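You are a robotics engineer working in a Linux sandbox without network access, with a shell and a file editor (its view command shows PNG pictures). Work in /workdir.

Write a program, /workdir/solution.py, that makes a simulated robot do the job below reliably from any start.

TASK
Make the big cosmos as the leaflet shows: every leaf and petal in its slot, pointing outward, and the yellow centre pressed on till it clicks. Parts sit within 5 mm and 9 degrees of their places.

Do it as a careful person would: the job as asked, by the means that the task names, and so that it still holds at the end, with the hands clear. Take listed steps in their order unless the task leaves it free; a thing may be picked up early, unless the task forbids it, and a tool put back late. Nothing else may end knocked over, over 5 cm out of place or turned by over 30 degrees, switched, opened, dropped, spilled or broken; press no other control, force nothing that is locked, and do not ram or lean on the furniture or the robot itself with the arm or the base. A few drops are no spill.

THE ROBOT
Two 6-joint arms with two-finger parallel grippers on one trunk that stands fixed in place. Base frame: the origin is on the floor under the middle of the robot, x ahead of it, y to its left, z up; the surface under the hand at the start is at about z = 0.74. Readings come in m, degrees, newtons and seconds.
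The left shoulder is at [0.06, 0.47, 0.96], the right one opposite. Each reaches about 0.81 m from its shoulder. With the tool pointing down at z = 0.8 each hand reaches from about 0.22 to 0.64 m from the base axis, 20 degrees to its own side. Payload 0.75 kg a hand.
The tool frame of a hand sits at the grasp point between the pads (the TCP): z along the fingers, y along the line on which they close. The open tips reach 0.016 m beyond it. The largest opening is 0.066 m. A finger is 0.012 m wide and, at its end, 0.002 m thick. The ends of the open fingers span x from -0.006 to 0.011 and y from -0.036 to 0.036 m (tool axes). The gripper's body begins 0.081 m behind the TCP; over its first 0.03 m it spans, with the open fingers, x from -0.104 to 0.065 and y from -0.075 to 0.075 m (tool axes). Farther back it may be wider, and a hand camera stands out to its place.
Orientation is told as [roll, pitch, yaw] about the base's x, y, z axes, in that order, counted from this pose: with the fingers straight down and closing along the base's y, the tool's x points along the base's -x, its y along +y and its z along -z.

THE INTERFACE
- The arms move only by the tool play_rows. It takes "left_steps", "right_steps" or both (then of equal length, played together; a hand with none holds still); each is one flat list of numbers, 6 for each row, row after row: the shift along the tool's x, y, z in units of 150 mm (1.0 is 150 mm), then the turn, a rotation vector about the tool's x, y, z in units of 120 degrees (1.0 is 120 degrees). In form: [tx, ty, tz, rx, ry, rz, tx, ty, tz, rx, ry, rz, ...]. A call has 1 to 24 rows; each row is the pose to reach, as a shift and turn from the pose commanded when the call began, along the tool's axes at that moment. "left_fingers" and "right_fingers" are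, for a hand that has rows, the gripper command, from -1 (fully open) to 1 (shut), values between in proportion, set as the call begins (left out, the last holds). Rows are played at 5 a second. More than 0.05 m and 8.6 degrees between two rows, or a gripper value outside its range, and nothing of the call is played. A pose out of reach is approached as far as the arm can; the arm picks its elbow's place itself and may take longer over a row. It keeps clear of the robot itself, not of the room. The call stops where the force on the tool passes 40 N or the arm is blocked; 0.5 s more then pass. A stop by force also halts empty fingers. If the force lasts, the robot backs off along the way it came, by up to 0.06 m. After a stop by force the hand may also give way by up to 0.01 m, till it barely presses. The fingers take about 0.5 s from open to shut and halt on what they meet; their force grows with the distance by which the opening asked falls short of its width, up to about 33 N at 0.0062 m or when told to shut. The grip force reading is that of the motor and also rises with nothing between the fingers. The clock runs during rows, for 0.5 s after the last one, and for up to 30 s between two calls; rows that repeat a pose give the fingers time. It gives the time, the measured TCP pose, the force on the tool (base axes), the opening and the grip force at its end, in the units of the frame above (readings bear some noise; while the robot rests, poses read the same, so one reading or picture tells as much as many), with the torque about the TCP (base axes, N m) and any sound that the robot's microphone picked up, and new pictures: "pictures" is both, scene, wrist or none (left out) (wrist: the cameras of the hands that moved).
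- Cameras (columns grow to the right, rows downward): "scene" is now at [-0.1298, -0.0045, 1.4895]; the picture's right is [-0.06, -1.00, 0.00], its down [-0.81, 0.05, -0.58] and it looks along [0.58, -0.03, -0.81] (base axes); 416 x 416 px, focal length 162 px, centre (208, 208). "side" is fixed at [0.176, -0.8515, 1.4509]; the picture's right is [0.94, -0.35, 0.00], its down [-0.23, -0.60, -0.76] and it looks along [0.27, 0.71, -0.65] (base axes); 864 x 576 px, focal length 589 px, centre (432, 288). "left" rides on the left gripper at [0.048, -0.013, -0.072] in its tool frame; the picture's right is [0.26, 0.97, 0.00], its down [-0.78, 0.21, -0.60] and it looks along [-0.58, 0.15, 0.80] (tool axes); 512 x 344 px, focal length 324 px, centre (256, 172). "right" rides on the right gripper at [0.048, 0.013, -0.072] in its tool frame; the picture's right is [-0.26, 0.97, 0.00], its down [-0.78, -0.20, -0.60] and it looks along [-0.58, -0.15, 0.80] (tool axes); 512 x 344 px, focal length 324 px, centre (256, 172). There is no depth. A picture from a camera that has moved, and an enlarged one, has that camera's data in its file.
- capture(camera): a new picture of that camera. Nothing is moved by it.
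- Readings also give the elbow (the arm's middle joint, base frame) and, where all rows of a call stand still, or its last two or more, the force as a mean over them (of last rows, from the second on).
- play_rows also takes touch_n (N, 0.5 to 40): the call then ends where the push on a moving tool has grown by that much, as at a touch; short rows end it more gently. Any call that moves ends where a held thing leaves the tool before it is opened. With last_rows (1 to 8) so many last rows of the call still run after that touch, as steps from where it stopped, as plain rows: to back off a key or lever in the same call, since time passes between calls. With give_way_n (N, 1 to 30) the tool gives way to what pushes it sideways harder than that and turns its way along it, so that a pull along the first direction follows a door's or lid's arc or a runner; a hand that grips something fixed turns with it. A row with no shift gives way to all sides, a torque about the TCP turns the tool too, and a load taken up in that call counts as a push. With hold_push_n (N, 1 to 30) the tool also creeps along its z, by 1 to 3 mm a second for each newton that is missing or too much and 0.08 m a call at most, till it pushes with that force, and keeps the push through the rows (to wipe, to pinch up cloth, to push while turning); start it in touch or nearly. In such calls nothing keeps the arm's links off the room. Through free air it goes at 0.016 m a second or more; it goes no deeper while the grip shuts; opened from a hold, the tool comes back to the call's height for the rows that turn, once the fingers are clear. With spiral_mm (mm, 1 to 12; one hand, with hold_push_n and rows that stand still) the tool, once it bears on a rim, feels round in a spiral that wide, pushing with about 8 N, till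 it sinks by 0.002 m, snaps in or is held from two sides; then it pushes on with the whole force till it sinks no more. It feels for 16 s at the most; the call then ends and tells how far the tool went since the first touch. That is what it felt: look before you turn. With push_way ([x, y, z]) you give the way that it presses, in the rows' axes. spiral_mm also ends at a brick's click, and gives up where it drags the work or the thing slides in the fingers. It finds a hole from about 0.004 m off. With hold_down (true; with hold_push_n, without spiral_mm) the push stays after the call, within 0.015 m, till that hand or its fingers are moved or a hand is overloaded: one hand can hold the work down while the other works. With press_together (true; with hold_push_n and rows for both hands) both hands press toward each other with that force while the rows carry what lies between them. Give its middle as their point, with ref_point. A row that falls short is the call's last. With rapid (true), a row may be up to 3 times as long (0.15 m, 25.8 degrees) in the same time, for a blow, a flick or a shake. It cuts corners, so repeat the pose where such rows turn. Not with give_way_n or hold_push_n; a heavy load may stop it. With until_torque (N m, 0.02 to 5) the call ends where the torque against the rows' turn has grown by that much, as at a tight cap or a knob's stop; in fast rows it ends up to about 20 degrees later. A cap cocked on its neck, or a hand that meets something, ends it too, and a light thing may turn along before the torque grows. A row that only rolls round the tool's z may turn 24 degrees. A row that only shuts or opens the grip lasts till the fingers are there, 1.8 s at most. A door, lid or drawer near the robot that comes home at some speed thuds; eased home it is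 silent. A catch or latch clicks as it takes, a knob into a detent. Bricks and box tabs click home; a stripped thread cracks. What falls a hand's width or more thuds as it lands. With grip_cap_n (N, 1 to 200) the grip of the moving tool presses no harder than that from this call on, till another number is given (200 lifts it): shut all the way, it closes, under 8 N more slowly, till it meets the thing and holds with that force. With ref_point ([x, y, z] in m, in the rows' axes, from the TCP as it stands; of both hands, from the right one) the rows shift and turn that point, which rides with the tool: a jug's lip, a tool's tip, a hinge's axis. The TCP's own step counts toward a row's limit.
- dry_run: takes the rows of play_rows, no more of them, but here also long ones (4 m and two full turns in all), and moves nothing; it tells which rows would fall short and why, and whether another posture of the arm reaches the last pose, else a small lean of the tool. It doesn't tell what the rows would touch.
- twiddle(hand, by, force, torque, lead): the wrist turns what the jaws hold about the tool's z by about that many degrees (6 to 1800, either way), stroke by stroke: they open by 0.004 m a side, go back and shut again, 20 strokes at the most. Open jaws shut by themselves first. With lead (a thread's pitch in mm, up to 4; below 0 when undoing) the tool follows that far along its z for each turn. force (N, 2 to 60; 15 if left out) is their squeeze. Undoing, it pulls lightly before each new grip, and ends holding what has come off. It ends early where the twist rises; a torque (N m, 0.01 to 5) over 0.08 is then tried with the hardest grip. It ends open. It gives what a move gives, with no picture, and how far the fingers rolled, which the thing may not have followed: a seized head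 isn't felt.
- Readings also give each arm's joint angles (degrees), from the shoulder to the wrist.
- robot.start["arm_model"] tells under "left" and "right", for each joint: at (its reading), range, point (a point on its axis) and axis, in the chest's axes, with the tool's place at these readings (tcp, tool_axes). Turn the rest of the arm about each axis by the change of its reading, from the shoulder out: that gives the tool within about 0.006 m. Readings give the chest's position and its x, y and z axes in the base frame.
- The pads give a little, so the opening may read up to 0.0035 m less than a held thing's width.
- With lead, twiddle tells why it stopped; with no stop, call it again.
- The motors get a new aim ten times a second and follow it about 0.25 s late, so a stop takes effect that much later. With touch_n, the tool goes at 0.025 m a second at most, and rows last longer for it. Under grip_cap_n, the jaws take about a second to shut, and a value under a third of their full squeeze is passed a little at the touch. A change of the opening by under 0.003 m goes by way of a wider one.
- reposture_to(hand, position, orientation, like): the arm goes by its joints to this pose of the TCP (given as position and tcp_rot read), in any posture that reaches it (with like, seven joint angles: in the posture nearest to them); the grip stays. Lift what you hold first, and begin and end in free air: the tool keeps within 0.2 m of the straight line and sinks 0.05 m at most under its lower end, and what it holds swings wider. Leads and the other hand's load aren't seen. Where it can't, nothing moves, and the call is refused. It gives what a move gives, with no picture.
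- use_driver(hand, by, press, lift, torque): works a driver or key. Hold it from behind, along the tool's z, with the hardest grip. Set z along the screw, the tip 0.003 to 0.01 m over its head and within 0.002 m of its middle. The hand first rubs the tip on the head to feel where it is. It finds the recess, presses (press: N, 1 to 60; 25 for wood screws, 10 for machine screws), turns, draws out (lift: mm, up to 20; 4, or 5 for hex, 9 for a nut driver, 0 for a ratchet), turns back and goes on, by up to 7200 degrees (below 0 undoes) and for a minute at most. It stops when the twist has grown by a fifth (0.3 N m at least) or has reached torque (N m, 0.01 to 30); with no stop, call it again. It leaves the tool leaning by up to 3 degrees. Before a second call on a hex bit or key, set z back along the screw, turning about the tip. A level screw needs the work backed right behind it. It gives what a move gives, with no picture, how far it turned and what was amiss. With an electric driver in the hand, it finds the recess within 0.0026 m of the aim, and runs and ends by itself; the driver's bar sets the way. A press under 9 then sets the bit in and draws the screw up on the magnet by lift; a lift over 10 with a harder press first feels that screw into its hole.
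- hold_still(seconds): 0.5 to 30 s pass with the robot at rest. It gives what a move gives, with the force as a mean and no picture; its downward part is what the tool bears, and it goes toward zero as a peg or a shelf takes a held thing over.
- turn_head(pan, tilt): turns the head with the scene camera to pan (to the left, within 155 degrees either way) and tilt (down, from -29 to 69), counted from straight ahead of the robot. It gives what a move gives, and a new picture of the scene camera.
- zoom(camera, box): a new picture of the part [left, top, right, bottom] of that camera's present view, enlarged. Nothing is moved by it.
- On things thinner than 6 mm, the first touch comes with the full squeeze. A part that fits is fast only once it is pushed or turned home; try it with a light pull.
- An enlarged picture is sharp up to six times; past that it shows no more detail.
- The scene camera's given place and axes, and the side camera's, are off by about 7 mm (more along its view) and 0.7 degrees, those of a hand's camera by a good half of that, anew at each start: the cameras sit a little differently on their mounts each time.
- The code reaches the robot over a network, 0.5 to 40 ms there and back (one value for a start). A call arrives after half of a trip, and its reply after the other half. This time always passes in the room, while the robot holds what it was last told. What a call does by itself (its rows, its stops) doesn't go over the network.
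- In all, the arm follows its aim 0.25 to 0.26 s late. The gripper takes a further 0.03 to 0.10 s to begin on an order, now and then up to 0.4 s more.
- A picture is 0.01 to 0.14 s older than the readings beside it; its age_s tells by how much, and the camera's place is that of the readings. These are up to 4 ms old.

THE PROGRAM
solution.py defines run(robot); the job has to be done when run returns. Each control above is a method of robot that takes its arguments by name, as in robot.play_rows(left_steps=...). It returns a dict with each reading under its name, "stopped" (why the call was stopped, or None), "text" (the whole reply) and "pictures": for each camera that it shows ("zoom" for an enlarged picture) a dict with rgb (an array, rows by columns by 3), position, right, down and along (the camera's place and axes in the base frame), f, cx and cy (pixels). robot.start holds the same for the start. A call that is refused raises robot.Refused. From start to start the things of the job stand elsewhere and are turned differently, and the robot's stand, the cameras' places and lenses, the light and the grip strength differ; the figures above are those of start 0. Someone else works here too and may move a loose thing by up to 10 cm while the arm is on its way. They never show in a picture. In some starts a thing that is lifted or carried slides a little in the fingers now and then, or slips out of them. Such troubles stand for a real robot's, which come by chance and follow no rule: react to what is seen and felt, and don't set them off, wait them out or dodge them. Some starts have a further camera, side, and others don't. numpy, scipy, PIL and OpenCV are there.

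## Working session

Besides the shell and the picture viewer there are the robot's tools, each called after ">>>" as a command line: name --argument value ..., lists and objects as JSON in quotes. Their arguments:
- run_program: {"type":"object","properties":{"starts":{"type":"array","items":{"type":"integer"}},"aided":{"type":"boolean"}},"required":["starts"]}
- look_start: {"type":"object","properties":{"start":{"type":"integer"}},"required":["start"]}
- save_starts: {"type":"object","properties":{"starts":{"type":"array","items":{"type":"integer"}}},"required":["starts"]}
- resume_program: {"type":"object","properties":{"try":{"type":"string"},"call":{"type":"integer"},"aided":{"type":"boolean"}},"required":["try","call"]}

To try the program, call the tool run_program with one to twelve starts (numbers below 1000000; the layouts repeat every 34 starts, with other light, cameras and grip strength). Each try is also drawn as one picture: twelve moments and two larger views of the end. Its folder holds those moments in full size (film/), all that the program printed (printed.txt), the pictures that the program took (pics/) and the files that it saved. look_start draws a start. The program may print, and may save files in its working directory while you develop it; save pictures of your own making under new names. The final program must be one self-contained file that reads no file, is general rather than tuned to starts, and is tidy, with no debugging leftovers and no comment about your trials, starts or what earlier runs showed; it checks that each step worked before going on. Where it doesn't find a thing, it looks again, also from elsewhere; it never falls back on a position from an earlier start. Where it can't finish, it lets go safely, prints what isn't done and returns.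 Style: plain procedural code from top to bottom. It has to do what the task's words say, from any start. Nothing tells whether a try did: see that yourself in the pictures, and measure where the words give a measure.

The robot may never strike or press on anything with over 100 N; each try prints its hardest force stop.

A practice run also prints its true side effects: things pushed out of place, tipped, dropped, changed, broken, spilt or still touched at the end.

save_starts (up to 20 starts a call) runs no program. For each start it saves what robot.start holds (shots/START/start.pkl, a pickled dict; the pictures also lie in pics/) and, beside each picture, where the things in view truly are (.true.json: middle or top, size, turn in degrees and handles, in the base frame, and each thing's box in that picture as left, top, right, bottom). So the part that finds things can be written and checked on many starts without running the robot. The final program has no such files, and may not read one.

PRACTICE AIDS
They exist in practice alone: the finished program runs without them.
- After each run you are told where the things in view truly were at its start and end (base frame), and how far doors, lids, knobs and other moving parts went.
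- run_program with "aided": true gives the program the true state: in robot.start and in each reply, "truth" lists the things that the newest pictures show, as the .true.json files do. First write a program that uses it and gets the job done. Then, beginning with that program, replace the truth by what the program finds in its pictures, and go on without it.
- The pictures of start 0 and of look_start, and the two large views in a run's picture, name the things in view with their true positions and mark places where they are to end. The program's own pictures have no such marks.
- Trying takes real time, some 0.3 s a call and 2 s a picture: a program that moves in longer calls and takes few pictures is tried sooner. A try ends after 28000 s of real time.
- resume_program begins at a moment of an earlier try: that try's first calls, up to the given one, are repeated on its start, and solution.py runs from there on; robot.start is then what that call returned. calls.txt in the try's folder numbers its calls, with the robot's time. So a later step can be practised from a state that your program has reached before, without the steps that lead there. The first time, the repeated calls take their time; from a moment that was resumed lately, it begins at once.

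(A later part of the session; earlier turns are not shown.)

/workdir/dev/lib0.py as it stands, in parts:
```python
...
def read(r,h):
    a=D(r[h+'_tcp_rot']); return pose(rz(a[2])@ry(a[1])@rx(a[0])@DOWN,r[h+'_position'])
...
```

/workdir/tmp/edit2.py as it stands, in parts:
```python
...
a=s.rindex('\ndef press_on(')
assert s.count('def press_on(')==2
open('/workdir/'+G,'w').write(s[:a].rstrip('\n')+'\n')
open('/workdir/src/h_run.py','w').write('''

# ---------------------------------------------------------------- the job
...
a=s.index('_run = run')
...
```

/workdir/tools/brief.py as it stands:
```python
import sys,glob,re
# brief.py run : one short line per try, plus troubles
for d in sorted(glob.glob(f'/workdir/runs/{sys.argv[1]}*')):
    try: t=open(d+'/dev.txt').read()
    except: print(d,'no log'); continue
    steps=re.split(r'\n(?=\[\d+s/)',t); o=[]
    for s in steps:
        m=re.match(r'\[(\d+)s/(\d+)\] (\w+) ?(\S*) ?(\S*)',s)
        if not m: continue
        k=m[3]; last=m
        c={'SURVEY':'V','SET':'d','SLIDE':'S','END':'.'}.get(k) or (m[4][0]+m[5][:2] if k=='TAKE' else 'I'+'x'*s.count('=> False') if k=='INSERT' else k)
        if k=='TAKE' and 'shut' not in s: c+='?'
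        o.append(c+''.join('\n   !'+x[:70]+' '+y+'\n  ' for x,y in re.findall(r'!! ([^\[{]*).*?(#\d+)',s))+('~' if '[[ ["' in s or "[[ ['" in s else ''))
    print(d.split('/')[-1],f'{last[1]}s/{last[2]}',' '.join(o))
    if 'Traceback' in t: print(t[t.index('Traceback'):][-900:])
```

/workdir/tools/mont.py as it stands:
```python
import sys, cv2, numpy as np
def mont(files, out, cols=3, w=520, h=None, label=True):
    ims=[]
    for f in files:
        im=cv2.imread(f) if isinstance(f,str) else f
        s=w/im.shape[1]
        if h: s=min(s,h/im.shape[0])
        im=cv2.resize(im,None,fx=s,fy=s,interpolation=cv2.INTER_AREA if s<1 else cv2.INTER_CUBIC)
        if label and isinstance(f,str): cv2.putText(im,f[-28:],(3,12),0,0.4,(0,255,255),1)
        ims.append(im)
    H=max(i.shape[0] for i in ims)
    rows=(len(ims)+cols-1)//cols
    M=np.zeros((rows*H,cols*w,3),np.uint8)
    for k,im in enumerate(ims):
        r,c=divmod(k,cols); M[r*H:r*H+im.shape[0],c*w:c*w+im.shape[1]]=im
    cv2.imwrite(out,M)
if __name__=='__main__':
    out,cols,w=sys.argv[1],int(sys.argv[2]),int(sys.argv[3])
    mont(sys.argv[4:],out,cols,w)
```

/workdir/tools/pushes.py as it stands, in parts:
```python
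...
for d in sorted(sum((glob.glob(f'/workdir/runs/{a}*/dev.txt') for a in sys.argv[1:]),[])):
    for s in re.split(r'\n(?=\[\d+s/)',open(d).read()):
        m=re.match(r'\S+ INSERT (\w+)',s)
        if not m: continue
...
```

>>> run_program --starts '[0,1,7,8,9,10]' --aided true

```text
start 0: the program ran to its end; ended at 1736 s after 1209 calls; force stops 0; side effects: none; picture: runs/025_start0/film.png
truly, at the start (base frame, m): flower stand middle [0.524, 0.013, 0.816], turned -68.0 degrees; large petal middle [0.315, 0.1, 0.742], turned 3.0 degrees; large petal middle [0.337, 0.349, 0.749], turned -4.0 degrees; large petal middle [0.355, 0.258, 0.767], turned -4.0 degrees; large petal middle [0.35, 0.188, 0.767], turned -4.0 degrees; large petal middle [0.544, 0.373, 0.767], turned -11.0 degrees; large petal middle [0.531, 0.305, 0.767], turned -11.0 degrees; large petal middle [0.519, 0.236, 0.767], turned -11.0 degrees; large petal middle [0.506, 0.167, 0.767], turned -11.0 degrees; small petal middle [0.364, -0.033, 0.742], turned -122.0 degrees; small petal middle [0.606, -0.144, 0.742], turned -1.0 degrees; small petal middle [0.317, -0.189, 0.752], turned -5.0 degrees; small petal middle [0.34, -0.291, 0.772], turned 0.0 degrees; small petal middle [0.445, -0.173, 0.742], turned 81.0 degrees; crepe leaf middle [0.453, -0.274, 0.77], turned -1.0 degrees; crepe leaf middle [0.375, -0.478, 0.742], turned -61.0 degrees
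truly, at the end (base frame, m): flower stand middle [0.354, -0.012, 0.816], turned 9.0 degrees; large petal middle [0.426, -0.064, 0.872], turned -36.0 degrees; large petal middle [0.369, -0.1, 0.872], turned -81.0 degrees; large petal middle [0.267, -0.027, 0.872], turned -171.0 degrees; large petal middle [0.339, 0.075, 0.872], turned 99.0 degrees; large petal middle [0.282, 0.039, 0.872], turned 144.0 degrees; large petal middle [0.441, 0.002, 0.872], turned 9.0 degrees; large petal middle [0.303, -0.084, 0.872], turned -126.0 degrees; large petal middle [0.406, 0.059, 0.872], turned 54.0 degrees; small petal middle [0.39, -0.048, 0.877], turned -44.0 degrees; small petal middle [0.318, 0.477, 0.742], turned 82.0 degrees; small petal middle [0.399, 0.011, 0.877], turned 27.0 degrees; small petal middle [0.346, 0.038, 0.877], turned 99.0 degrees; small petal middle [0.304, -0.005, 0.877], turned 171.0 degrees; crepe leaf middle [0.456, -0.031, 0.781], turned -11.0 degrees; crepe leaf middle [0.263, -0.064, 0.781], turned -151.0 degrees
the fingers missed the small part
something is in the left hand's way
something is in the left hand's way
the small part was lost from sight
something is in the left hand's way
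the small part was lost from sight

start 1: the program ran to its end; ended at 1671 s after 1019 calls; force stops 0; side effects: cosmos centre is still touched; picture: runs/025_start1/film.png
truly, at the start (base frame, m): flower stand middle [0.445, 0.056, 0.816], turned 81.0 degrees; large petal middle [0.34, 0.436, 0.767], turned -1.0 degrees; large petal middle [0.338, 0.366, 0.767], turned -1.0 degrees; large petal middle [0.337, 0.296, 0.767], turned -1.0 degrees; large petal middle [0.335, 0.226, 0.767], turned -1.0 degrees; large petal middle [0.565, 0.51, 0.742], turned 93.0 degrees; large petal middle [0.525, 0.399, 0.742], turned -149.0 degrees; large petal middle [0.478, 0.294, 0.767], turned -1.0 degrees; large petal middle [0.483, 0.2, 0.752], turned -175.0 degrees; small petal middle [0.311, 0.135, 0.742], turned -13.0 degrees; small petal middle [0.34, -0.115, 0.752], turned 155.0 degrees; small petal middle [0.316, 0.046, 0.742], turned -56.0 degrees; small petal middle [0.608, -0.173, 0.742], turned 88.0 degrees; small petal middle [0.34, -0.373, 0.742], turned 51.0 degrees; crepe leaf middle [0.58, 0.01, 0.742], turned -94.0 degrees; crepe leaf middle [0.507, -0.411, 0.742], turned -123.0 degrees
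truly, at the end (base frame, m): flower stand middle [0.41, 0.076, 0.816], turned -66.0 degrees; large petal middle [0.328, 0.107, 0.872], turned 159.0 degrees; large petal middle [0.374, 0.156, 0.872], turned 114.0 degrees; large petal middle [0.491, 0.111, 0.872], turned 24.0 degrees; large petal middle [0.492, 0.043, 0.872], turned -21.0 degrees; large petal middle [0.446, -0.005, 0.872], turned -66.0 degrees; large petal middle [0.378, -0.006, 0.872], turned -111.0 degrees; large petal middle [0.329, 0.04, 0.872], turned -156.0 degrees; large petal middle [0.442, 0.158, 0.872], turned 69.0 degrees; small petal middle [0.404, 0.126, 0.877], turned 96.0 degrees; small petal middle [0.384, 0.032, 0.877], turned -120.0 degrees; small petal middle [0.36, 0.086, 0.877], turned 168.0 degrees; small petal middle [0.457, 0.096, 0.877], turned 24.0 degrees; small petal middle [0.444, 0.038, 0.877], turned -48.0 degrees; crepe leaf middle [0.417, -0.028, 0.781], turned -86.0 degrees; crepe leaf middle [0.338, 0.151, 0.781], turned 134.0 degrees
the stand is not where it was seen
the stand is not where it was seen
no small part can be taken as things stand
the stand is not where it was seen
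the stand is not where it was seen
the stand is not where it was seen
the stand is not where it was seen
the stand is not where it was seen
the stand is not where it was seen
the stand is not where it was seen
the stand is not where it was seen
the right arm was stopped: stopped in row 24 (right hand): the held thing left the tool; the commanded pose is now the measured one
the stand is not where it was seen
the stand is not where it was seen
the stand is not where it was seen
the stand is not where it was seen
the stand is not where it was seen
the stand is not where it was seen
the stand is not where it was seen
the stand is not where it was seen
the stand is not where it was seen

start 7: the program ran to its end; ended at 1749 s after 1080 calls; force stops 1, the hardest at 55 N; side effects: none; picture: runs/025_start7/film.png
truly, at the start (base frame, m): flower stand middle [0.569, -0.1, 0.816], turned 3.0 degrees; large petal middle [0.354, 0.43, 0.745], turned -155.0 degrees; large petal middle [0.404, 0.32, 0.767], turned 0.0 degrees; large petal middle [0.404, 0.25, 0.767], turned 0.0 degrees; large petal middle [0.404, 0.18, 0.767], turned 0.0 degrees; large petal middle [0.61, 0.45, 0.742], turned 77.0 degrees; large petal middle [0.534, 0.32, 0.767], turned 0.0 degrees; large petal middle [0.435, 0.07, 0.742], turned -77.0 degrees; large petal middle [0.552, 0.186, 0.752], turned 157.0 degrees; small petal middle [0.306, -0.337, 0.742], turned 100.0 degrees; small petal middle [0.343, -0.242, 0.752], turned -13.0 degrees; small petal middle [0.407, -0.078, 0.742], turned 176.0 degrees; small petal middle [0.392, -0.3, 0.772], turned 0.0 degrees; small petal middle [0.365, -0.467, 0.742], turned -149.0 degrees; crepe leaf middle [0.625, -0.257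, 0.742], turned 110.0 degrees; crepe leaf middle [0.471, -0.377, 0.752], turned 89.0 degrees
truly, at the end (base frame, m): flower stand middle [0.518, -0.096, 0.816], turned -39.0 degrees; large petal middle [0.528, -0.184, 0.872], turned -84.0 degrees; large petal middle [0.508, -0.008, 0.872], turned 96.0 degrees; large petal middle [0.45, -0.04, 0.872], turned 141.0 degrees; large petal middle [0.587, -0.152, 0.872], turned -39.0 degrees; large petal middle [0.574, -0.027, 0.872], turned 51.0 degrees; large petal middle [0.606, -0.086, 0.872], turned 6.0 degrees; large petal middle [0.463, -0.165, 0.872], turned -129.0 degrees; large petal middle [0.431, -0.105, 0.872], turned -174.0 degrees; small petal middle [0.515, -0.146, 0.877], turned -93.0 degrees; small petal middle [0.49, -0.054, 0.878], turned 123.0 degrees; small petal middle [0.566, -0.114, 0.877], turned -21.0 degrees; small petal middle [0.438, -0.343, 0.75], turned -17.0 degrees; small petal middle [0.469, -0.109, 0.877], turned -165.0 degrees; crepe leaf middle [0.42, -0.062, 0.781], turned 161.0 degrees; crepe leaf middle [0.572, -0.185, 0.781], turned -59.0 degrees
the stand is not where it was seen
something is in the right hand's way
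the stand is not where it was seen
something is in the right hand's way
the right arm was stopped: stopped in row 9 (right hand): the held thing left the tool; the commanded pose is now the measured one
no large part can be taken as things stand
the stand is not where it was seen
the stand is not where it was seen
the stand is not where it was seen
the stand is not where it was seen
the right arm was stopped: stopped in row 18 (right hand): the force on the tool passed its limit at 55 N (the readings are from after the stop); the commanded pose is now the measured one
the small part was lost from sight
no small part can be taken as things stand
no small part can be taken as things stand
the stand is not where it was seen
no small part can be taken as things stand
the stand is not where it was seen
no small part can be taken as things stand
the stand is not where it was seen
no small part can be taken as things stand

start 8: the program ran to its end; ended at 1025 s after 450 calls; force stops 4, the hardest at 46 N; side effects: none; picture: runs/025_start8/film.png
truly, at the start (base frame, m): flower stand middle [0.552, -0.008, 0.816], turned -176.0 degrees; large petal middle [0.389, 0.368, 0.767], turned 5.0 degrees; large petal middle [0.395, 0.298, 0.767], turned 5.0 degrees; large petal middle [0.402, 0.228, 0.767], turned 5.0 degrees; large petal middle [0.364, 0.107, 0.752], turned 113.0 degrees; large petal middle [0.555, 0.356, 0.767], turned 5.0 degrees; large petal middle [0.561, 0.286, 0.767], turned 5.0 degrees; large petal middle [0.568, 0.217, 0.767], turned 5.0 degrees; large petal middle [0.574, 0.147, 0.767], turned 5.0 degrees; small petal middle [0.412, -0.266, 0.752], turned 106.0 degrees; small petal middle [0.316, -0.378, 0.742],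 turned -77.0 degrees; small petal middle [0.413, -0.053, 0.742], turned -61.0 degrees; small petal middle [0.392, -0.35, 0.772], turned 0.0 degrees; small petal middle [0.41, -0.513, 0.742], turned 170.0 degrees; crepe leaf middle [0.679, -0.286, 0.742], turned 64.0 degrees; crepe leaf middle [0.561, -0.14, 0.742], turned 159.0 degrees
truly, at the end (base frame, m): flower stand middle [0.502, -0.157, 0.816], turned -61.0 degrees; large petal middle [0.389, 0.368, 0.767], turned 5.0 degrees; large petal middle [0.395, 0.298, 0.767], turned 5.0 degrees; large petal middle [0.402, 0.228, 0.767], turned 5.0 degrees; large petal middle [0.364, 0.107, 0.752], turned 113.0 degrees; large petal middle [0.555, 0.356, 0.767], turned 5.0 degrees; large petal middle [0.561, 0.286, 0.767], turned 5.0 degrees; large petal middle [0.568, 0.217, 0.767], turned 5.0 degrees; large petal middle [0.574, 0.147, 0.767], turned 5.0 degrees; small petal middle [0.412, -0.266, 0.752], turned 106.0 degrees; small petal middle [0.316, -0.378, 0.742], turned -77.0 degrees; small petal middle [0.408, -0.056, 0.742], turned -70.0 degrees; small petal middle [0.392, -0.35, 0.772], turned 0.0 degrees; small petal middle [0.41, -0.512, 0.743], turned -174.0 degrees; crepe leaf middle [0.369, -0.565, 0.744], turned -61.0 degrees; crepe leaf middle [0.518, -0.26, 0.781], turned -81.0 degrees
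the leaf part was lost from sight
something is in the right hand's way
the leaf part was lost from sight
the right arm was stopped: stopped in row 1 (right hand): the force on the tool passed its limit at 43 N (the readings are from after the stop); the commanded pose is now the measured one
the right arm was stopped: stopped in row 2 (right hand): the force on the tool passed its limit at 46 N (the readings are from after the stop); the commanded pose is now the measured one
the right arm was stopped: stopped in row 2 (right hand): the force on the tool passed its limit at 42 N (the readings are from after the stop); the commanded pose is now the measured one
something is in the right hand's way
the leaf part was lost from sight
the leaf part was lost from sight
the right arm was stopped: stopped in row 1 (right hand): the force on the tool passed its limit at 46 N (the readings are from after the stop); the commanded pose is now the measured one
the leaf part was lost from sight
the leaf part was lost from sight
something is in the right hand's way
the leaf part was lost from sight
the right arm did not get where it was sent
the right arm did not get where it was sent
the right arm did not get where it was sent
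the right arm did not get where it was sent
the right arm did not get where it was sent
the right arm did not get where it was sent
the right arm did not get where it was sent
the right arm did not get where it was sent
the right arm did not get where it was sent
the right arm did not get where it was sent
the right arm did not get where it was sent
the right arm did not get where it was sent
the right arm did not get where it was sent
not done: 1 of 2 leaf parts are not in place
not done: 8 of 8 large parts are not in place
not done: 5 of 5 small parts are not in place
not done: 1 of 1 centre parts are not in place

start 9: the program ran to its end; ended at 10 s after 29 calls; force stops 0; side effects: none; picture: runs/025_start9/film.png
truly, at the start (base frame, m): flower stand middle [0.463, 0.0, 0.816], turned -90.0 degrees; large petal middle [0.335, 0.398, 0.767], turned 1.0 degrees; large petal middle [0.321, 0.073, 0.742], turned -73.0 degrees; large petal middle [0.338, 0.258, 0.767], turned 1.0 degrees; large petal middle [0.339, 0.188, 0.767], turned 1.0 degrees; large petal middle [0.539, 0.455, 0.742], turned -104.0 degrees; large petal middle [0.548, 0.285, 0.742], turned -101.0 degrees; large petal middle [0.456, 0.145, 0.745], turned -171.0 degrees; large petal middle [0.303, -0.057, 0.742], turned -57.0 degrees; small petal middle [0.627, -0.072, 0.742], turned 89.0 degrees; small petal middle [0.489, -0.468, 0.742], turned -151.0 degrees; small petal middle [0.339, -0.272, 0.772], turned -13.0 degrees; small petal middle [0.357, -0.178, 0.752], turned 162.0 degrees; small petal middle [0.317, -0.369, 0.772], turned -13.0 degrees; crepe leaf middle [0.565, -0.237, 0.742], turned -120.0 degrees; crepe leaf middle [0.33, -0.459, 0.742],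 turned 7.0 degrees
truly, at the end (base frame, m): flower stand middle [0.463, 0.0, 0.816], turned -90.0 degrees; large petal middle [0.335, 0.398, 0.767], turned 1.0 degrees; large petal middle [0.321, 0.073, 0.742], turned -73.0 degrees; large petal middle [0.338, 0.258, 0.767], turned 1.0 degrees; large petal middle [0.339, 0.188, 0.767], turned 1.0 degrees; large petal middle [0.539, 0.455, 0.742], turned -104.0 degrees; large petal middle [0.548, 0.285, 0.742], turned -101.0 degrees; large petal middle [0.456, 0.145, 0.745], turned -171.0 degrees; large petal middle [0.303, -0.057, 0.742], turned -57.0 degrees; small petal middle [0.627, -0.072, 0.742], turned 89.0 degrees; small petal middle [0.489, -0.468, 0.742], turned -151.0 degrees; small petal middle [0.339, -0.272, 0.772], turned -13.0 degrees; small petal middle [0.357, -0.178, 0.752], turned 162.0 degrees; small petal middle [0.317, -0.369, 0.772], turned -13.0 degrees; crepe leaf middle [0.565, -0.237, 0.742], turned -120.0 degrees; crepe leaf middle [0.33, -0.459, 0.742], turned 7.0 degrees
-4 is not a number from 0 to 416
-4 is not a number from 0 to 416
-4 is not a number from 0 to 416
-4 is not a number from 0 to 416
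-4 is not a number from 0 to 416
-4 is not a number from 0 to 416
-4 is not a number from 0 to 416
-4 is not a number from 0 to 416
-4 is not a number from 0 to 416
-4 is not a number from 0 to 416
-4 is not a number from 0 to 416
-4 is not a number from 0 to 416
-4 is not a number from 0 to 416
-4 is not a number from 0 to 416
-4 is not a number from 0 to 416
-4 is not a number from 0 to 416
-4 is not a number from 0 to 416
-4 is not a number from 0 to 416
-4 is not a number from 0 to 416
-4 is not a number from 0 to 416
-4 is not a number from 0 to 416
-4 is not a number from 0 to 416
-4 is not a number from 0 to 416
-4 is not a number from 0 to 416
-4 is not a number from 0 to 416
-4 is not a number from 0 to 416
not done: 2 of 2 leaf parts are not in place
not done: 8 of 8 large parts are not in place
not done: 5 of 5 small parts are not in place
not done: 1 of 1 centre parts are not in place

start 10: the program ran to its end; ended at 1787 s after 1092 calls; force stops 1, the hardest at 45 N; side effects: none; picture: runs/025_start10/film.png
truly, at the start (base frame, m): flower stand middle [0.457, -0.105, 0.816], turned -87.0 degrees; large petal middle [0.347, 0.253, 0.767], turned -1.0 degrees; large petal middle [0.345, 0.183, 0.767], turned -1.0 degrees; large petal middle [0.325, 0.079, 0.752], turned -136.0 degrees; large petal middle [0.304, -0.123, 0.742], turned -123.0 degrees; large petal middle [0.601, 0.193, 0.742], turned -72.0 degrees; large petal middle [0.466, 0.252, 0.752], turned -159.0 degrees; large petal middle [0.484, 0.15, 0.767], turned 0.0 degrees; large petal middle [0.484, 0.08, 0.767], turned 0.0 degrees; small petal middle [0.587, -0.413, 0.742], turned -123.0 degrees; small petal middle [0.361, -0.236, 0.747], turned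 131.0 degrees; small petal middle [0.364, -0.54, 0.742], turned -3.0 degrees; small petal middle [0.327, -0.334, 0.752], turned 16.0 degrees; small petal middle [0.355, -0.394, 0.752], turned -176.0 degrees; crepe leaf middle [0.466, -0.317, 0.746], turned 146.0 degrees; crepe leaf middle [0.609, -0.13, 0.742], turned -13.0 degrees
truly, at the end (base frame, m): flower stand middle [0.393, -0.064, 0.816], turned -110.0 degrees; large petal middle [0.307, -0.124, 0.762], turned -151.0 degrees; large petal middle [0.429, -0.145, 0.872], turned -65.0 degrees; large petal middle [0.363, -0.147, 0.872], turned -110.0 degrees; large petal middle [0.476, -0.095, 0.872], turned -20.0 degrees; large petal middle [0.601, 0.193, 0.742], turned -72.0 degrees; large petal middle [0.423, 0.019, 0.872], turned 70.0 degrees; large petal middle [0.473, -0.027, 0.872], turned 25.0 degrees; large petal middle [0.356, 0.016, 0.872], turned 115.0 degrees; small petal middle [0.587, -0.413, 0.742], turned -123.0 degrees; small petal middle [0.356, -0.225, 0.747], turned 130.0 degrees; small petal middle [0.364, -0.54, 0.742], turned -3.0 degrees; small petal middle [0.326, -0.331, 0.752], turned 22.0 degrees; small petal middle [0.355, -0.391, 0.752], turned -179.0 degrees; crepe leaf middle [0.326, -0.144, 0.781], turned -130.0 degrees; crepe leaf middle [0.394, 0.04, 0.781], turned 90.0 degrees
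something is in the right hand's way
the right arm was stopped: stopped in row 2 (right hand): the force on the tool passed its limit at 45 N (the readings are from after the stop); the commanded pose is now the measured one
the leaf part was lost from sight
the fingers missed the large part
no large part can be taken as things stand
the right arm did not get where it was sent
something is in the right hand's way
something is in the right hand's way
the fingers missed the large part
something is in the right hand's way
the large part is not in its slot
the large part was lost from sight
the large part was lost from sight
the large part was lost from sight
the large part was lost from sight
```

```bash
cd /workdir && python tools/brief.py 025 | grep -v "^   !-4" | sed 's/the //g; s/ part//' | tr '\n' ' ' | sed 's/025_/\n\n025_/g' | tr -s ' ' | cut -c1-2600; cat tools/sl.py
```

```text
025_start0 2624s/1736 V rsm d S V rle I rle I V lla d lsm d S V lla I lla Ixx d lla Ixxx lla Ix d V lla I lla I lla Ixxxxxxxx d lla I lla I lla Ix d lla I d V lla I d lla I lla Ixx d V lla I V rsm I rsm I lsm I rsm I rsm !fingers missed small #309 V rsm? rsm d rsm d V lsm? !something is in left hand's way #324 ~ V lsm? !something is in left hand's way #330 ~ V lsm? !small was lost from sight #333 V lsm? !something is in left hand's way #338 ~ V lsm? !small was lost from sight #341 V lsm~ d . 

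025_start1 2608s/1671 V S V rle I lle d lle I V lsm d lsm d S V lla I lla I lla I lla I lla I lla I lla I lla d V lla I V rsm I lsm I lsm I rsm d V rsm I !stand is not where it was seen #204 V I !stand is not where it was seen #207 V Ix !no small can be taken as things stand #220 V S V rsm I V rce I !stand is not where it was seen #244 V I !stand is not where it was seen #247 V I !stand is not where it was seen #250 V I !stand is not where it was seen #253 V I !stand is not where it was seen #256 V I !stand is not where it was seen #259 V I !stand is not where it was seen #262 V I !stand is not where it was seen #265 V d !right arm was stopped: stopped in row 24 (right hand): held th #267 V rce I !stand is not where it was seen #274 V I !stand is not where it was seen #277 V I !stand is not where it was seen #280 V I !stand is not where it was seen #283 V I !stand is not where it was seen #286 V I !stand is not where it was seen #289 V d lce I !stand is not where it was seen #296 V I !stand is not where it was seen #299 V I !stand is not where it was seen #302 V . 

025_start10 2606s/1787 V S V rle? !something is in right hand's way #8 V rle? rle d rle I rle d rle? rle? !right arm was stopped: stopped in row 2 (right hand): force on #40 ~ V rle?~ rle? !leaf was lost from sight #44 ~ V rle?~ rle~ d~ rle~ I~ V rla?~ lla~ d~ rla~ d~ S~ V rla~ I~ lla~ I~ lla~ Ixxxx~ d~ lla~ d~ lla~ I~ rla !fingers missed large #150 ~ V rla~ I !no large can be taken as things stand #164 ~ V S~ V lla~ Ix~ d~ lla~ I~ lla~ d~ rla~ d~ V rla~ I~ lla~ d~ rla? !right arm did not get where it was sent #223 ~ V rla? !something is in right hand's way #229 ~ V rla? !something is in right hand's way #235 ~ V rla !fingers missed large #240 ~ V rla? !something is in right hand's way #245 ~ V rla?~ rla~ d~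 rla~ Ixxxxxx !large is not in its slot #285 ~ V rla? !large was lost from sight #288 ~ V rla? !large was lost from sight #291 ~ V rla? !large was lost from sight #294 ~ V rla? !large was lost from sight #297 ~ V . 

025_start7 2605s/1737 V S V rle I rle d rle I V rsm d rla? lla? !stand is not where it was seen #46 V rla? !something is in right hand's way #51 ~ V lla d rla I lla d rla I lla d rla I !stand is not where it was seen #95 V I lla d rla I lla d rla I rla? !something is in right hand's way #140 V lla d rla I lla d rla I !right arm was stopped: stopped in row 9 (right hand): held thi #168 V rla I !no large can be taken as things stand #182 V S V lla d rla I d rla Ix V rsm I rsm I !stand is not where it was seen #230 V I !stand is not where it was seen #233 V I !stand is not where it was seen #236 V Ix rsm I !stand is not where it was seen #254 V I rsm? !right arm was stopped: stopped in row 18 (right hand): force o #265 ~ V rsm~ I~ rsm~ d~ rsm? !small was lost from sight #284 ~ V !no small can be taken as things stand #286 V S~ V rsm? !no small can be taken as things stand #292 ~ V S !stand is not where it was seen #295 ~ V !no small can be taken as things stand #297 V S !stand is not where it was seen #300 ~ V !no small can be taken as things stand #302 V S !stand is not where it was seen #305 ~ V !no small can be taken as things stand #307 V . 

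025_start8 1297s/1025 V rle d S V rle I rle d rle? !leaf was lost from sight #31 V rle? rle? rle? !something is in right hand's way #39 ~ V rle? rle? !leaf was lost from sight #43 V rle? rle? rle? !right arm was stopped: stopped in row 1 (right hand): force on #50 ~ V rle?~ rle?~ rle? !right arm was stopped: stopped in row 2 (right hand): force on #59 ~ V rle?~ rle?~ rle? !right arm was stopped: stopped in row 2 (right hand): force on #68 ~ V rle?~ rle?~ rle? !something is in right hand's way #76 ~ V rle?~ rle? !leaf was lost from sight #81 ~ V rle?~ rle?~ rle? !leaf was lost from sight #87 ~ V rle?~ rle?~ rle? !right arm was stopped: stopped in row 1 (right hand): force on #96 ~ V rle?~ rle? !leaf was lost from sight #101 ~ V rle?~ rle?~ rle? !leaf was lost from sight #106 ~ V rle?~ rle?~ rle? !something is in right hand's way #113 ~ V rle?~ rle?~ rle? !leaf was lost from sight #123 ~ V rle? !right arm did not get where it was sent #125 ~ V rle? !right arm did not get where it was sent #127 !right arm did not get where it was sent #128 !right arm did not get where it was sent #129 !right arm did not get where it was sent #130 !right arm did not get where it was sent #131 !right arm did not get where it was sent #132 !right arm did not get where it was sent #133 !right arm did not get where it was sent #134 !right arm did not get where it was sent #135 !right arm did not get where it was sent #136 !right arm did not get where it was sent #137 !right arm did not get where it was sent #138 ~ . 

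025_start9 12s/0 . 
import sys,pickle,cv2,numpy as np,glob
sys.path.insert(0,'/workdir/tools')
from mont import mont
# usage: sl.py run selection(tags, numbers or a:b) cols width [x]
L=pickle.load(open(glob.glob(f'/workdir/runs/{sys.argv[1]}*/log.pkl')[0],'rb')); sel=sys.argv[2].split(','); ims=[]
for i,e in enumerate(L):
    if any((':' in s and int(s.split(':')[0])<=i<int(s.split(':')[1])) or s==e['tag'] or s==str(i) for s in sel):
        im=cv2.imdecode(e['jpg'],1); k=int(sys.argv[4])/im.shape[1]; im=cv2.resize(im,None,fx=k,fy=k,interpolation=cv2.INTER_CUBIC)
        if len(sys.argv)<6:
            for P,c in zip(e['px'],[(255,0,0),(0,255,255),(0,0,255),(0,255,0),(255,255,0)]*9):
                for u in np.clip(np.nan_to_num(P.astype('f4'))*k,-9999,9999): cv2.circle(im,(int(u[0]),int(u[1])),1,c,-1)
        cv2.putText(im,f"{i} {e['tag']}",(4,18),0,.6,(0,255,255),2); ims.append(im)
mont(ims,'/workdir/tmp/a.png',int(sys.argv[3]),int(sys.argv[4]))
```

```bash
cd /workdir && grep -n "" runs/025_start8/dev.txt | sed -n '8,45p' | cut -c1-420; python tools/sl.py 025_start8 26:44 6 320
```

```text
8:[184s/140] INSERT leaf 0 w0.503 held #14 0.91  d [-0.   0.1  0.  -0. ]  stand #15 0.95 tr2.22 [-2.6  9.4  3.9 -0.6] tw[-4.5  1.7 -2.2] held #16 0.89  d [ 0.1 -0.1 -0.   0.1]  stand #18 0.96  [ 0.8 -0.2 -0.7  0.2]  held #19 0.91  d [0.  0.1 0.  0. ]  stand #20 0.82  [-0.   0.2 -0.4  0.1]  
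9:    PUSH from [ 0.3  1.8 12.1] T[-1.5  1.5 12.   0.   0.   1. ] sunk [ 2.4 -1.3 -3.4] 1x held #21 0.89  d [-0.3 -0.  -0.2 -0.3]  held #22 0.89  d [-0. -0.  0. -0.]  held #23 0.91  d [-3.4 -0.  -2.5 -4.2]  => True [  1.6   0.  -12.9] T[ -1.1  -0.3 -11.7   0.    5.   -0. ] stand #24 0.9  [-0.1 -0.8  1.  -0.3]  SEAT #25 [0.93, 0.93, 0.93, 0.5] proud 0.9 T[-0.7 -0.3  2.7  0.   4.  -0. ]  @90
10:[217s/158] TAKE right leaf [ 649. -312.] tilt36 grip -62[ 1.2  0.  19. ] askew0 cost1.20 w0.560 see #26 [0.87] [ 4. -2.  3. -0.  0.  0.] fol #27 0.97 [ 4. -3.  2.  2. -2.  1.] fol #28 0.95 [ 1. -1.  1.  0. -0. -0.] at [ 0.6 -0.1 -0.3] shut10.9 held #29 0.89 -62[ 0.2  0.4 19. ] d [-0.5  0.   0.6 -0.3]    @103
11:[239s/180] SET DOWN [ 350. -500.  742.] -90  @109
12:[255s/194] TAKE right leaf [ 350. -500.] tilt34 grip 5f[33.  0. 37.] askew0 cost0.13 w0.361 see #30 [0.54] [-4. -2. -9.  2.  1. 10.] 
13:  !! the leaf part was lost from sight [0.54] {'stand': 0.9, 'part': 0.19, 'track': 2.22} #31
14:[297s/219] SURVEY #32 stand [ 497. -148.] -60 le0.67 la0.94 la0.94 la0.93 la0.93 la0.92 la0.89 la0.88 la0.80 sm0.97 sm0.94 sm0.93 sm0.93 sm0.93 ce0.82 in: le [8]  @123
15:[299s/219] TAKE right leaf [ 356. -563.] tilt13 grip 20f[33.  0. 37.] askew12 cost0.53 w0.244 see #33 [0.52] [  2.  46.   4. -23. -68. 163.]   @125
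16:[315s/238] TAKE right leaf [ 334. -464.] tilt45 grip 5f[33.  0. 37.] askew10 cost0.17 w0.367 see #34 [0.7] [ 12. -32. -35. -20. -14.   8.]   @129
17:[330s/255] TAKE right leaf [ 330. -471.] tilt27 grip 5f[33.  0. 37.] askew10 cost0.03 w0.321 see #35 [0.7] [ 19. -32. -21.  -3.   4.  -0.] fol #36 0.57 [ -0.  -8.  -4.  16. -31.  -6.] 
18:      [[ ['right hand out of reach, approached as far as the arm can: row 4 (row 4: joint 6 at its end (1 is at the shoulder); short by 0.008 m and 6.0 degrees)'] aim [-51.9  27.4 128.5  58.6  56.2 154.6] lag [-10.9   4.6   6.1  18.8   1.9 329.7] sag [-0.4 -0.4 -0.1 -0.4 -0.6  0.1] ]] fol #37 0.88 [ 0. -6. -0.  5.  3. -1.] 
19:      [[ ['right hand out of reach, approached as far as the arm can: row 1 (row 1: joint 6 at its end (1 is at the shoulder); short by 0.012 m and 5.0 degrees)'] aim [-51.6  32.7 124.8  58.3  59.1 158.1] lag [-10.5   9.6   2.3  18.2   4.8 333.3] sag [-0.4 -0.4 -0.1 -0.4 -0.6  0.1] ]] fol #38 0.9 [ 0.  0.  0.  0.  0. -0.] 
20:      [[ ['right hand out of reach, approached as far as the arm can: row 1 (row 1: joint 6 at its end (1 is at the shoulder); short by 0.012 m and 4.0 degrees)'] aim [-50.8  33.4 124.9  59.3  58.6 157.7] lag [ -9.6   9.9   2.4  18.7   4.3 333.2] sag [-0.4 -0.4 -0.1 -0.4 -0.6  0.1] ]] 
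21:      [[ ['right hand out of reach, approached as far as the arm can: row 1 (row 1: joint 6 at its end (1 is at the shoulder); short by 0.012 m and 4.0 degrees)'] aim [-50.2  33.9 125.1  60.1  58.  157.3] lag [ -9.   10.3   2.6  19.3   3.7 332.5] sag [-0.4 -0.4 -0.1 -0.4 -0.6  0.1] ]] 
22:      [[ ['right hand out of reach, approached as far as the arm can: row 1 (row 1: joint 6 at its end (1 is at the shoulder); short by 0.015 m and 6.0 degrees)'] aim [-49.5  34.4 125.3  60.9  57.5 156.8] lag [ -8.3  10.8   2.7  20.1   3.2 332. ] sag [-0.4 -0.4 -0.1 -0.4 -0.6  0.1] ]] 
23:      [[ ['right hand out of reach, approached as far as the arm can: row 1 (row 1: joint 6 at its end (1 is at the shoulder); short by 0.015 m and 6.0 degrees)'] aim [-49.5  34.4 125.3  60.9  57.5 156.8] lag [ -8.3  10.6   2.7  19.6   3.1 332.2] sag [-0.4 -0.4 -0.1 -0.4 -0.6  0.1] ]] 
24:      [[ ['right hand out of reach, approached as far as the arm can: row 1 (row 1: joint 6 at its end (1 is at the shoulder); short by 0.015 m and 6.0 degrees)'] aim [-49.5  34.4 125.3  60.9  57.5 156.8] lag [ -8.3  10.6   2.7  19.6   3.1 332.2] sag [-0.4 -0.4 -0.1 -0.4 -0.6  0.1] ]] 
25:  !! something is in the right hand's way [0.7] {'stand': 0.99, 'part': 0.9, 'track': 2.67} #39
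26:[370s/278] SURVEY #40 stand [ 497. -148.] -60 le0.62 la0.94 la0.94 la0.93 la0.93 la0.93 la0.88 la0.88 la0.81 sm0.98 sm0.97 sm0.97 sm0.93 sm0.93 ce0.82 in: le [8]  @150
27:[371s/278] TAKE right leaf [ 365. -574.] tilt6 grip 12f[33.  0. 37.] askew0 cost0.69 w0.249 see #41 [0.66] [-24.  50.   9.   2.  16. 171.]   @152
28:[383s/296] TAKE right leaf [ 322. -506.] tilt9 grip 12f[33.  0. 37.] askew0 cost0.21 w0.328 see #42 [0.59] [  8. -16.   1.  -1.   6.  -8.] 
29:  !! the leaf part was lost from sight [0.59] {'stand': 0.99, 'part': 0.26, 'track': 2.67} #43
30:[430s/320] SURVEY #44 stand [ 497. -148.] -60 le0.62 la0.94 la0.94 la0.93 la0.93 la0.93 la0.88 la0.88 la0.80 sm0.98 sm0.97 sm0.96 sm0.93 sm0.93 ce0.82 in: le [9]  @165
31:[431s/320] TAKE right leaf [ 364. -575.] tilt8 grip 20f[33.  0. 37.] askew0 cost1.00 w0.248 see #45 [0.45] [-24.  53.   7.  17. -33. 156.]   @167
32:[448s/341] TAKE right leaf [ 330. -480.] tilt32 grip 20f[33.  0. 37.] askew0 cost0.57 w0.384 see #46 [0.61] [ 10. -22.  -1.  -3. -18.   4.]   @170
33:[459s/353] TAKE right leaf [ 333. -482.] tilt31 grip 5f[33.  0. 37.] askew10 cost1.15 w0.291 see #47 [0.65] [ 11. -26.  -1.   6. -13.  -6.] fol #48 0.38 [ -2. -11. -11.   8.  -9.  -2.] fol #49 0.91 [-1. -2. -2.  0. -1. -0.] 
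34:  !! the right arm was stopped: stopped in row 1 (right hand): the force on the tool passed its limit at 43 N (the readings are from after the stop); the commanded pose is now the measured one [0.65] {'stand': 0.99, 'part': 0.91, 'track': 2.66} #50
35:      [[ ['stops so far: 1, the hardest at 43 N'] aim [-62.2  40.5 126.6  69.5  69.1 134.3] lag [-0.2  0.4 -0.1 -0.4 -0.1 -0.1] sag [ 0.  -0.5 -0.   0.4 -0.8 -1. ] ]] 
36:      [[ ['stops so far: 1, the hardest at 43 N'] aim [-66.9  37.3 124.7  64.9  71.4 135.9] lag [-0.3 -1.1 -0.1 -0.1  0.5  0.2] sag [ 0.  -0.5 -0.   0.4 -0.8 -1. ] ]] 
37:      [[ ['stops so far: 1, the hardest at 43 N'] aim [-42.8 -11.6 114.8   5.   73.1  -2.1] lag [-0.6 -0.3 -1.1  0.4  0.5 -1. ] sag [ 0.  -0.5 -0.   0.4 -0.8 -1. ] ]] 
38:[504s/385] SURVEY #51 stand [ 497. -148.] -60 le0.63 la0.94 la0.94 la0.93 la0.93 la0.92 la0.89 la0.88 la0.82 sm0.98 sm0.97 sm0.95 sm0.93 sm0.92 ce0.82 in: le [8]  @186
39:[506s/385] TAKE right leaf [ 364. -575.] tilt8 grip 20f[33.  0. 37.] askew0 cost1.30 w0.252 
40:      [[ ['stops so far: 1, the hardest at 43 N'] aim [-19.4  -0.5 129.3  17.5  46.5 109.3] lag [-0.6  0.6 -0.1  1.1  0.1 -0.9] sag [-0.5  0.1 -0.2  0.5 -0.2 -0.8] ]] see #52 [0.64] [-22.  55.   8.  -5. -48. 156.]   @188
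41:[521s/405] TAKE right leaf [ 339. -478.] tilt41 grip 20f[33.  0. 37.] askew10 cost1.10 w0.353 
42:      [[ ['stops so far: 1, the hardest at 43 N'] aim [-17.9  -0.3 128.8  13.4  42.2 143.6] lag [-0.4  0.2  0.4  1.2 -0.3 -0.7] sag [-0.7 -0.  -0.2  0.8 -0.2 -0.7] ]] see #53 [0.51] [ 10. -22.  -3.   3. -11.   0.] 
43:      [[ ['stops so far: 1, the hardest at 43 N'] aim [-54.6  45.  106.7  51.7  84.2 155.8] lag [-0.5  0.7 -0.2  0.3  0.2 -0.4] sag [-0.6 -0.3 -0.1  1.  -0.2 -0.5] ]] fol #54 0.44 [ -1.  -5. -18.   0.  -9.  -5.]   @192
44:[533s/415] TAKE right leaf [ 348. -478.] tilt53 grip 20f[33.  0. 37.] askew0 cost0.91 w0.334 
45:      [[ ['stops so far: 1, the hardest at 43 N'] aim [-30.9  -7.1 140.8  40.4  38.1  95. ] lag [-0.4  0.4  0.4  1.3 -0.  -1.1] sag [-0.4 -0.1  0.2  0.6 -0.2 -0.6] ]] see #55 [0.61] [  4. -29.  -6.   2.  -2.   0.] 
```

View /workdir/tmp/a.png

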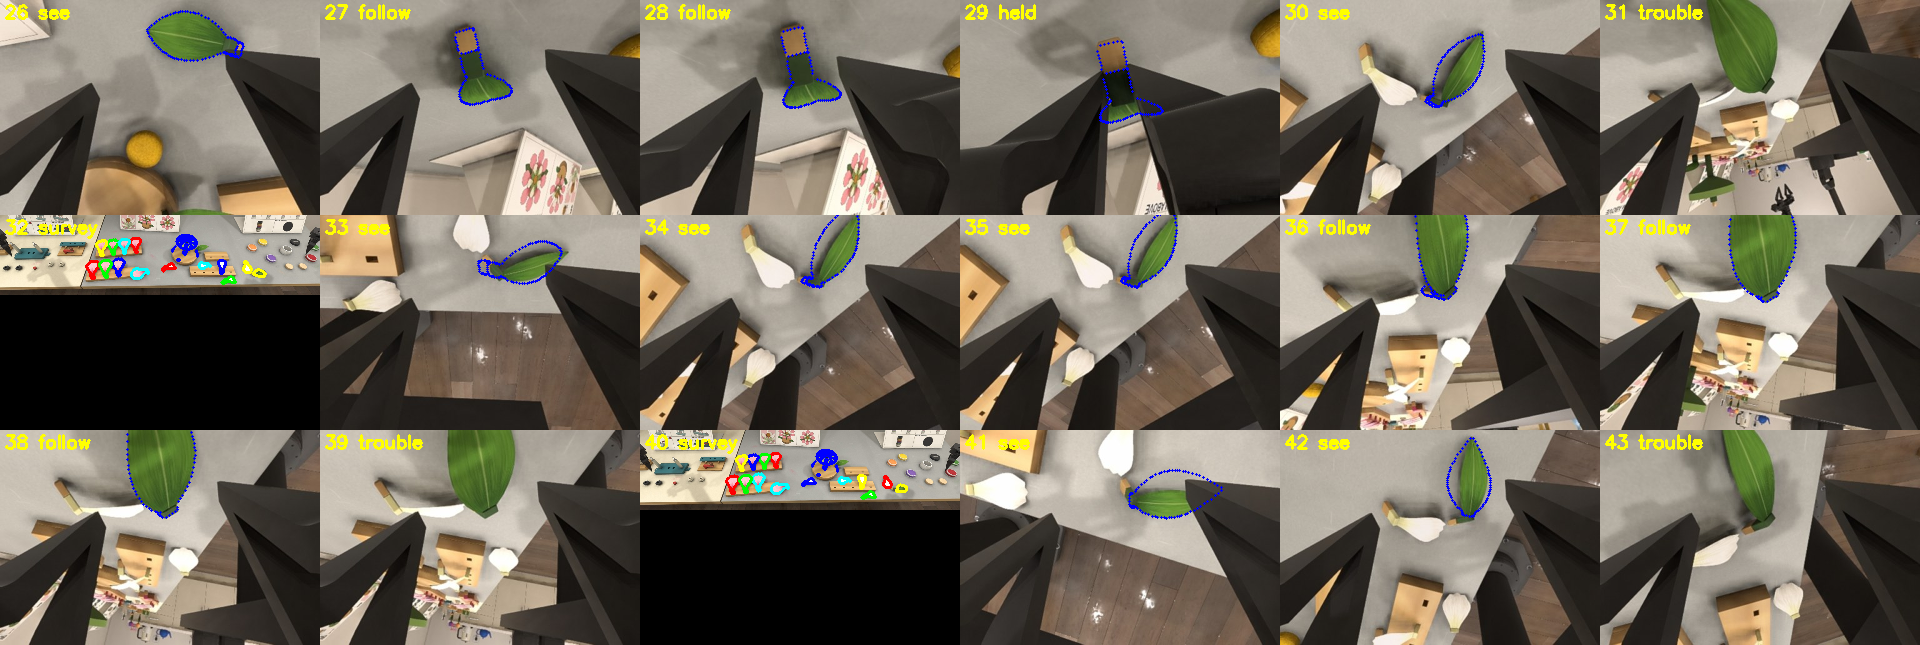

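```bash
cd /workdir && cat > tools/ex.py <<'EOF'
import sys,re,glob
# ex.py RUN a b [width]: steps whose snapshot numbers lie in a..b, without the noise
t=open(glob.glob(f'/workdir/runs/{sys.argv[1]}*/dev.txt')[0]).read(); a,b=int(sys.argv[2]),int(sys.argv[3]); w=int(sys.argv[4]) if len(sys.argv)>4 else 900
t=re.sub(r"\n\s*\[\[ \['stops so far[^\]]*\] aim.*?\]\] ",' ',t)
t=re.sub(r"\n\s*\[\[ \['(\w+) hand out of reach.*?\((row \d+: )?(.{0,40}).*?\]\] ",r' <OOR \3>',t)
t=re.sub(r"\n\s*\[\[ (\[.*?\]) aim (\[.*?\]) lag (\[.*?\]).*?\]\] ",r' <\1 lag\3>',t).replace("'stops so far","'st")
t=re.sub(r' +',' ',t).replace('[ ','[').replace('. ',' ').replace('.]',']').replace(' ]',']').replace('-0 ','0 ').replace('-0]','0]')
last=0
for s in re.split(r'\n(?=\[\d+s/)',t):
    n=[int(x) for x in re.findall(r'#(\d+)',s)]
    if n: last=n[-1]
    if (n and n[-1]>=a and n[0]<=b) or (not n and a<=last<=b): print('\n'.join(l[:w] for l in s.split('\n')))
EOF
python tools/ex.py 025_start10 3 8 500; python tools/ex.py 025_start10 33 44 500;  python tools/ex.py 025_start10 146 150 500; python tools/ex.py 025_start10 221 245 500; python tools/sl.py 025_start10 4,5,6,7,8,35,36,37,38,39,147,148,149,150,225,226,227,228,229,237,238,239,240,286 6 320
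```

```text
[97s/52] SURVEY #3 stand [444 -136] -70 le0.91 le0.84 la0.97 la0.97 la0.96 la0.93 la0.93 la0.93 la0.90 la0.75 sm0.99 sm0.97 sm0.96 sm0.94 sm0.91 ce0.99 @26
[99s/52] TAKE right leaf [507 -365] tilt36 grip 5f[33 0 37] askew10 cost0.60 w0.420 see #4 [0.8] [1 6 0 0 1 0] fol #5 0.92 [11 -1 9 0 0 1] fol #6 0.25 [0 0 0 0 0 0] fol #7 0.93 [0 0 0 0 0 0] 
 !! something is in the right hand's way [0.8] {'stand': 0.99, 'part': 0.93, 'track': 2.85} #8
[286s/199] TAKE right leaf [578 -126] tilt35 grip -34[-1.5 0 20] askew20 cost1.69 w0.569 see #31 [0.87] [-8 3 -4 -1 0 6] fol #32 0.82 [0 1 3 0 -1 0] fol #33 0.85 [-6 -3 -7 0 1 0] at [-0.4 0.3 -0.6] shut11.2 held #34 1.0 -36[0 0.3 18.5] d [0.5 0.1 -3.1 1.8] @123
[312s/224] SET DOWN [400 -450 742] -60 @128
[332s/235] TAKE right leaf [400 -450] tilt34 grip 5f[33 0 37] askew0 cost0.13 w0.454 see #35 [0.7] [5 7 -8 -8 0 3] fol #36 0.47 [-3 8 -2 -15 27 1] @133
[349s/250] TAKE right leaf [387 -460] tilt45 grip -48f[-0.2 0 19.5] askew0 cost1.30 w0.422 see #37 [0.66] [15 5 -3 2 6 1] fol #38 0.83 [3 -4 12 -2 2 -2] fol #39 0.83 [0 0 0 1 0 0] 
 !! the right arm was stopped: stopped in row 2 (right hand): the force on the tool passed its limit at 45 N (the readings are from after the stop); the commanded pose is now the measured one [0.66] {'stand': 0.95, 'part': 0.83, 'track': 2.08} #40 
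[388s/270] SURVEY #41 stand [444 -136] -70 le0.55 la0.98 la0.96 la0.95 la0.93 la0.93 la0.92 la0.91 la0.75 sm0.99 sm0.96 sm0.93 sm0.92 sm0.92 ce0.99 in: le [8] @148
[390s/270] TAKE right leaf [368 -470] tilt47 grip 5f[33 0 37] askew10 cost1.02 w0.486 see #42 [0.71] [18 -2 -12 -18 4 9] @151
[407s/293] TAKE right leaf [361 -480] tilt38 grip 5f[33 0 37] askew0 cost0.24 w0.480 see #43 [0.72, 0.31] [22 0 -4 1 -2 -1] 
 !! the leaf part was lost from sight [0.72, 0.31] {'stand': 0.99, 'part': 0.38, 'track': 2.87} #44 
[1098s/795] INSERT large 4 w0.583 held #139 1.0 d [0.5 -0.1 -0.7 0.1] stand #140 0.92 tr1.86 [-0.5 -0.5 0.1 -0.6] tw[0.7 -1.4 -1.7] held #141 0.96 d [1.3 0.1 0.1 6.9] stand #143 0.55 [0.8 0.3 -1.4 -0.2] 
 PUSH from [-1.7 0 5.8] T[-1.5 -1 5.2 0 1 0] sunk [-1 0.8 -2.4] 7x held #144 0.72 d [-1.5 0.2 0.9 -6.2] => True [2.5 0.8 -10.9] T[-3.5 0 -0.9 0 6 0] stand #145 0.96 [-0.8 -1.3 2.4 0.1] SEAT #146 [0.93, 0.56, 0.26, 0.44] proud -0.4 T[-0.7 -0.6 2.5 0 4 0] @518
[1139s/820] TAKE right large [370 105] tilt15 grip -14[-2.4 0 20] askew45 cost1.28 w0.586 see #147 [0.86] [2 -12 -4 -2 3 1] fol #148 0.91 [-6 0 -1 2 -3 0] fol #149 0.87 [0 2 4 1 0 0] at [-0.4 0.2 -1.1] shut0.0 
 !! the fingers missed the large part [0.86] {'stand': 0.96, 'part': 0.87, 'track': 1.86} #150 
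[1749s/1203] TAKE left large [316 252] tilt3 grip -24[-2 0 20] askew0 cost3.06 w0.272 see #217 [0.79] [0 -6 3 -4 6 1] fol #218 0.95 [5 8 0 2 1 1] fol #219 0.97 [0 0 0 0 0 0] fol #220 0.97 [1 0 0 0 0 0] at [-0.2 0.1 0] shut11.1 held #221 0.86 -24[-2.1 -0.1 19.8] d [-0.4 0.2 0 -0.3] @778
[1782s/1228] SET DOWN [325 200 761] -90 @784
[1800s/1240] TAKE right large [325 200] tilt27 grip 14[-9.5 0 18] askew12 cost1.95 w0.579 see #222 [0.6] [-1 -8 -14 0 6 7] 
 !! the right arm did not get where it was sent [0.6] {'stand': 0.96, 'part': 0.16, 'track': 1.57} #223 
[1850s/1269] SURVEY #224 stand [395 -87] -108 la0.98 la0.98 sm0.98 sm0.95 sm0.94 sm0.92 sm0.85 ce0.99 in: la [9 9 9 9 9 9] in: le [8 3] @797
[1853s/1269] TAKE right large [328 202] tilt27 grip 14f[-9.5 0 18] askew0 cost2.26 w0.594 see #225 [0.75] [2 -10 -9 3 -1 2] fol #226 0.47 [-10 9 3 -4 3 -1] fol #227 0.45 [3 -1 -1 -1 -1 0] fol #228 0.95 [1 1 0 1 0 0] <OOR joint 2 at its end (1 is at the shoulder> <OOR joint 2 at its end (1 is at the shoulder> <OOR joint 2 at its end (1 is at the shoulder> <OOR joint 2 at its end (1 is at the shoulder> <OOR joint 2 at its end (1 is at the shoulder>
 !! something is in the right hand's way [0.75] {'stand': 0.99, 'part': 0.95, 'track': 2.33} #229 
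[1920s/1320] SURVEY #230 stand [395 -87] -108 la0.99 la0.97 sm0.99 sm0.95 sm0.93 sm0.93 sm0.91 ce0.99 in: la [9 9 9 9 9 9] in: le [8 3] @820
[1922s/1320] TAKE right large [329 201] tilt27 grip 14f[-9.5 0 18] askew0 cost3.02 w0.591 see #231 [0.68] [6 -8 6 3 -1 0] fol #232 0.9 [-12 8 -9 -6 1 -1] fol #233 0.45 [4 0 -1 2 -1 1] fol #234 0.91 [-1 0 1 0 0 0] <OOR joint 2 at its end (1 is at the shoulder> <OOR joint 2 at its end (1 is at the shoulder> <OOR joint 2 at its end (1 is at the shoulder>
 !! something is in the right hand's way [0.68] {'stand': 0.99, 'part': 0.91, 'track': 2.34} #235 
[1985s/1369] SURVEY #236 stand [395 -87] -108 la0.96 la0.88 sm0.98 sm0.95 sm0.91 sm0.87 sm0.84 ce0.99 in: la [9 9 9 9 9 9] in: le [8 3] @843
[1986s/1369] TAKE right large [329 199] tilt27 grip -0f[-5.5 0 18] askew34 cost3.42 w0.581 see #237 [0.6] [7 -7 -1 -4 6 2] fol #238 0.88 [0 7 0 2 -3 -1] fol #239 0.82 [2 1 1 0 0 0] <OOR joint 2 at its end (1 is at the shoulder> <OOR joint 2 at its end (1 is at the shoulder>at [-0.5 2.4 -0.9] shut0.0 
 !! the fingers missed the large part [0.6] {'stand': 1.0, 'part': 0.82, 'track': 2.34} #240 
[2048s/1416] SURVEY #241 stand [395 -87] -108 la0.95 la0.88 sm0.99 sm0.95 sm0.93 sm0.91 sm0.84 ce0.99 in: la [9 9 9 9 9 9] in: le [8 3] @865
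[2049s/1416] TAKE right large [339 133] tilt31 grip -7[-3.8 0 19.2] askew20 cost1.12 w0.575 see #242 [0.91] [7 -5 1 -1 5 0] fol #243 0.9 [1 2 3 0 0 0] fol #244 0.9 [0 0 -1 0 0 0] 
 !! something is in the right hand's way [0.91] {'stand': 1.0, 'part': 0.9, 'track': 2.34} #245 
```

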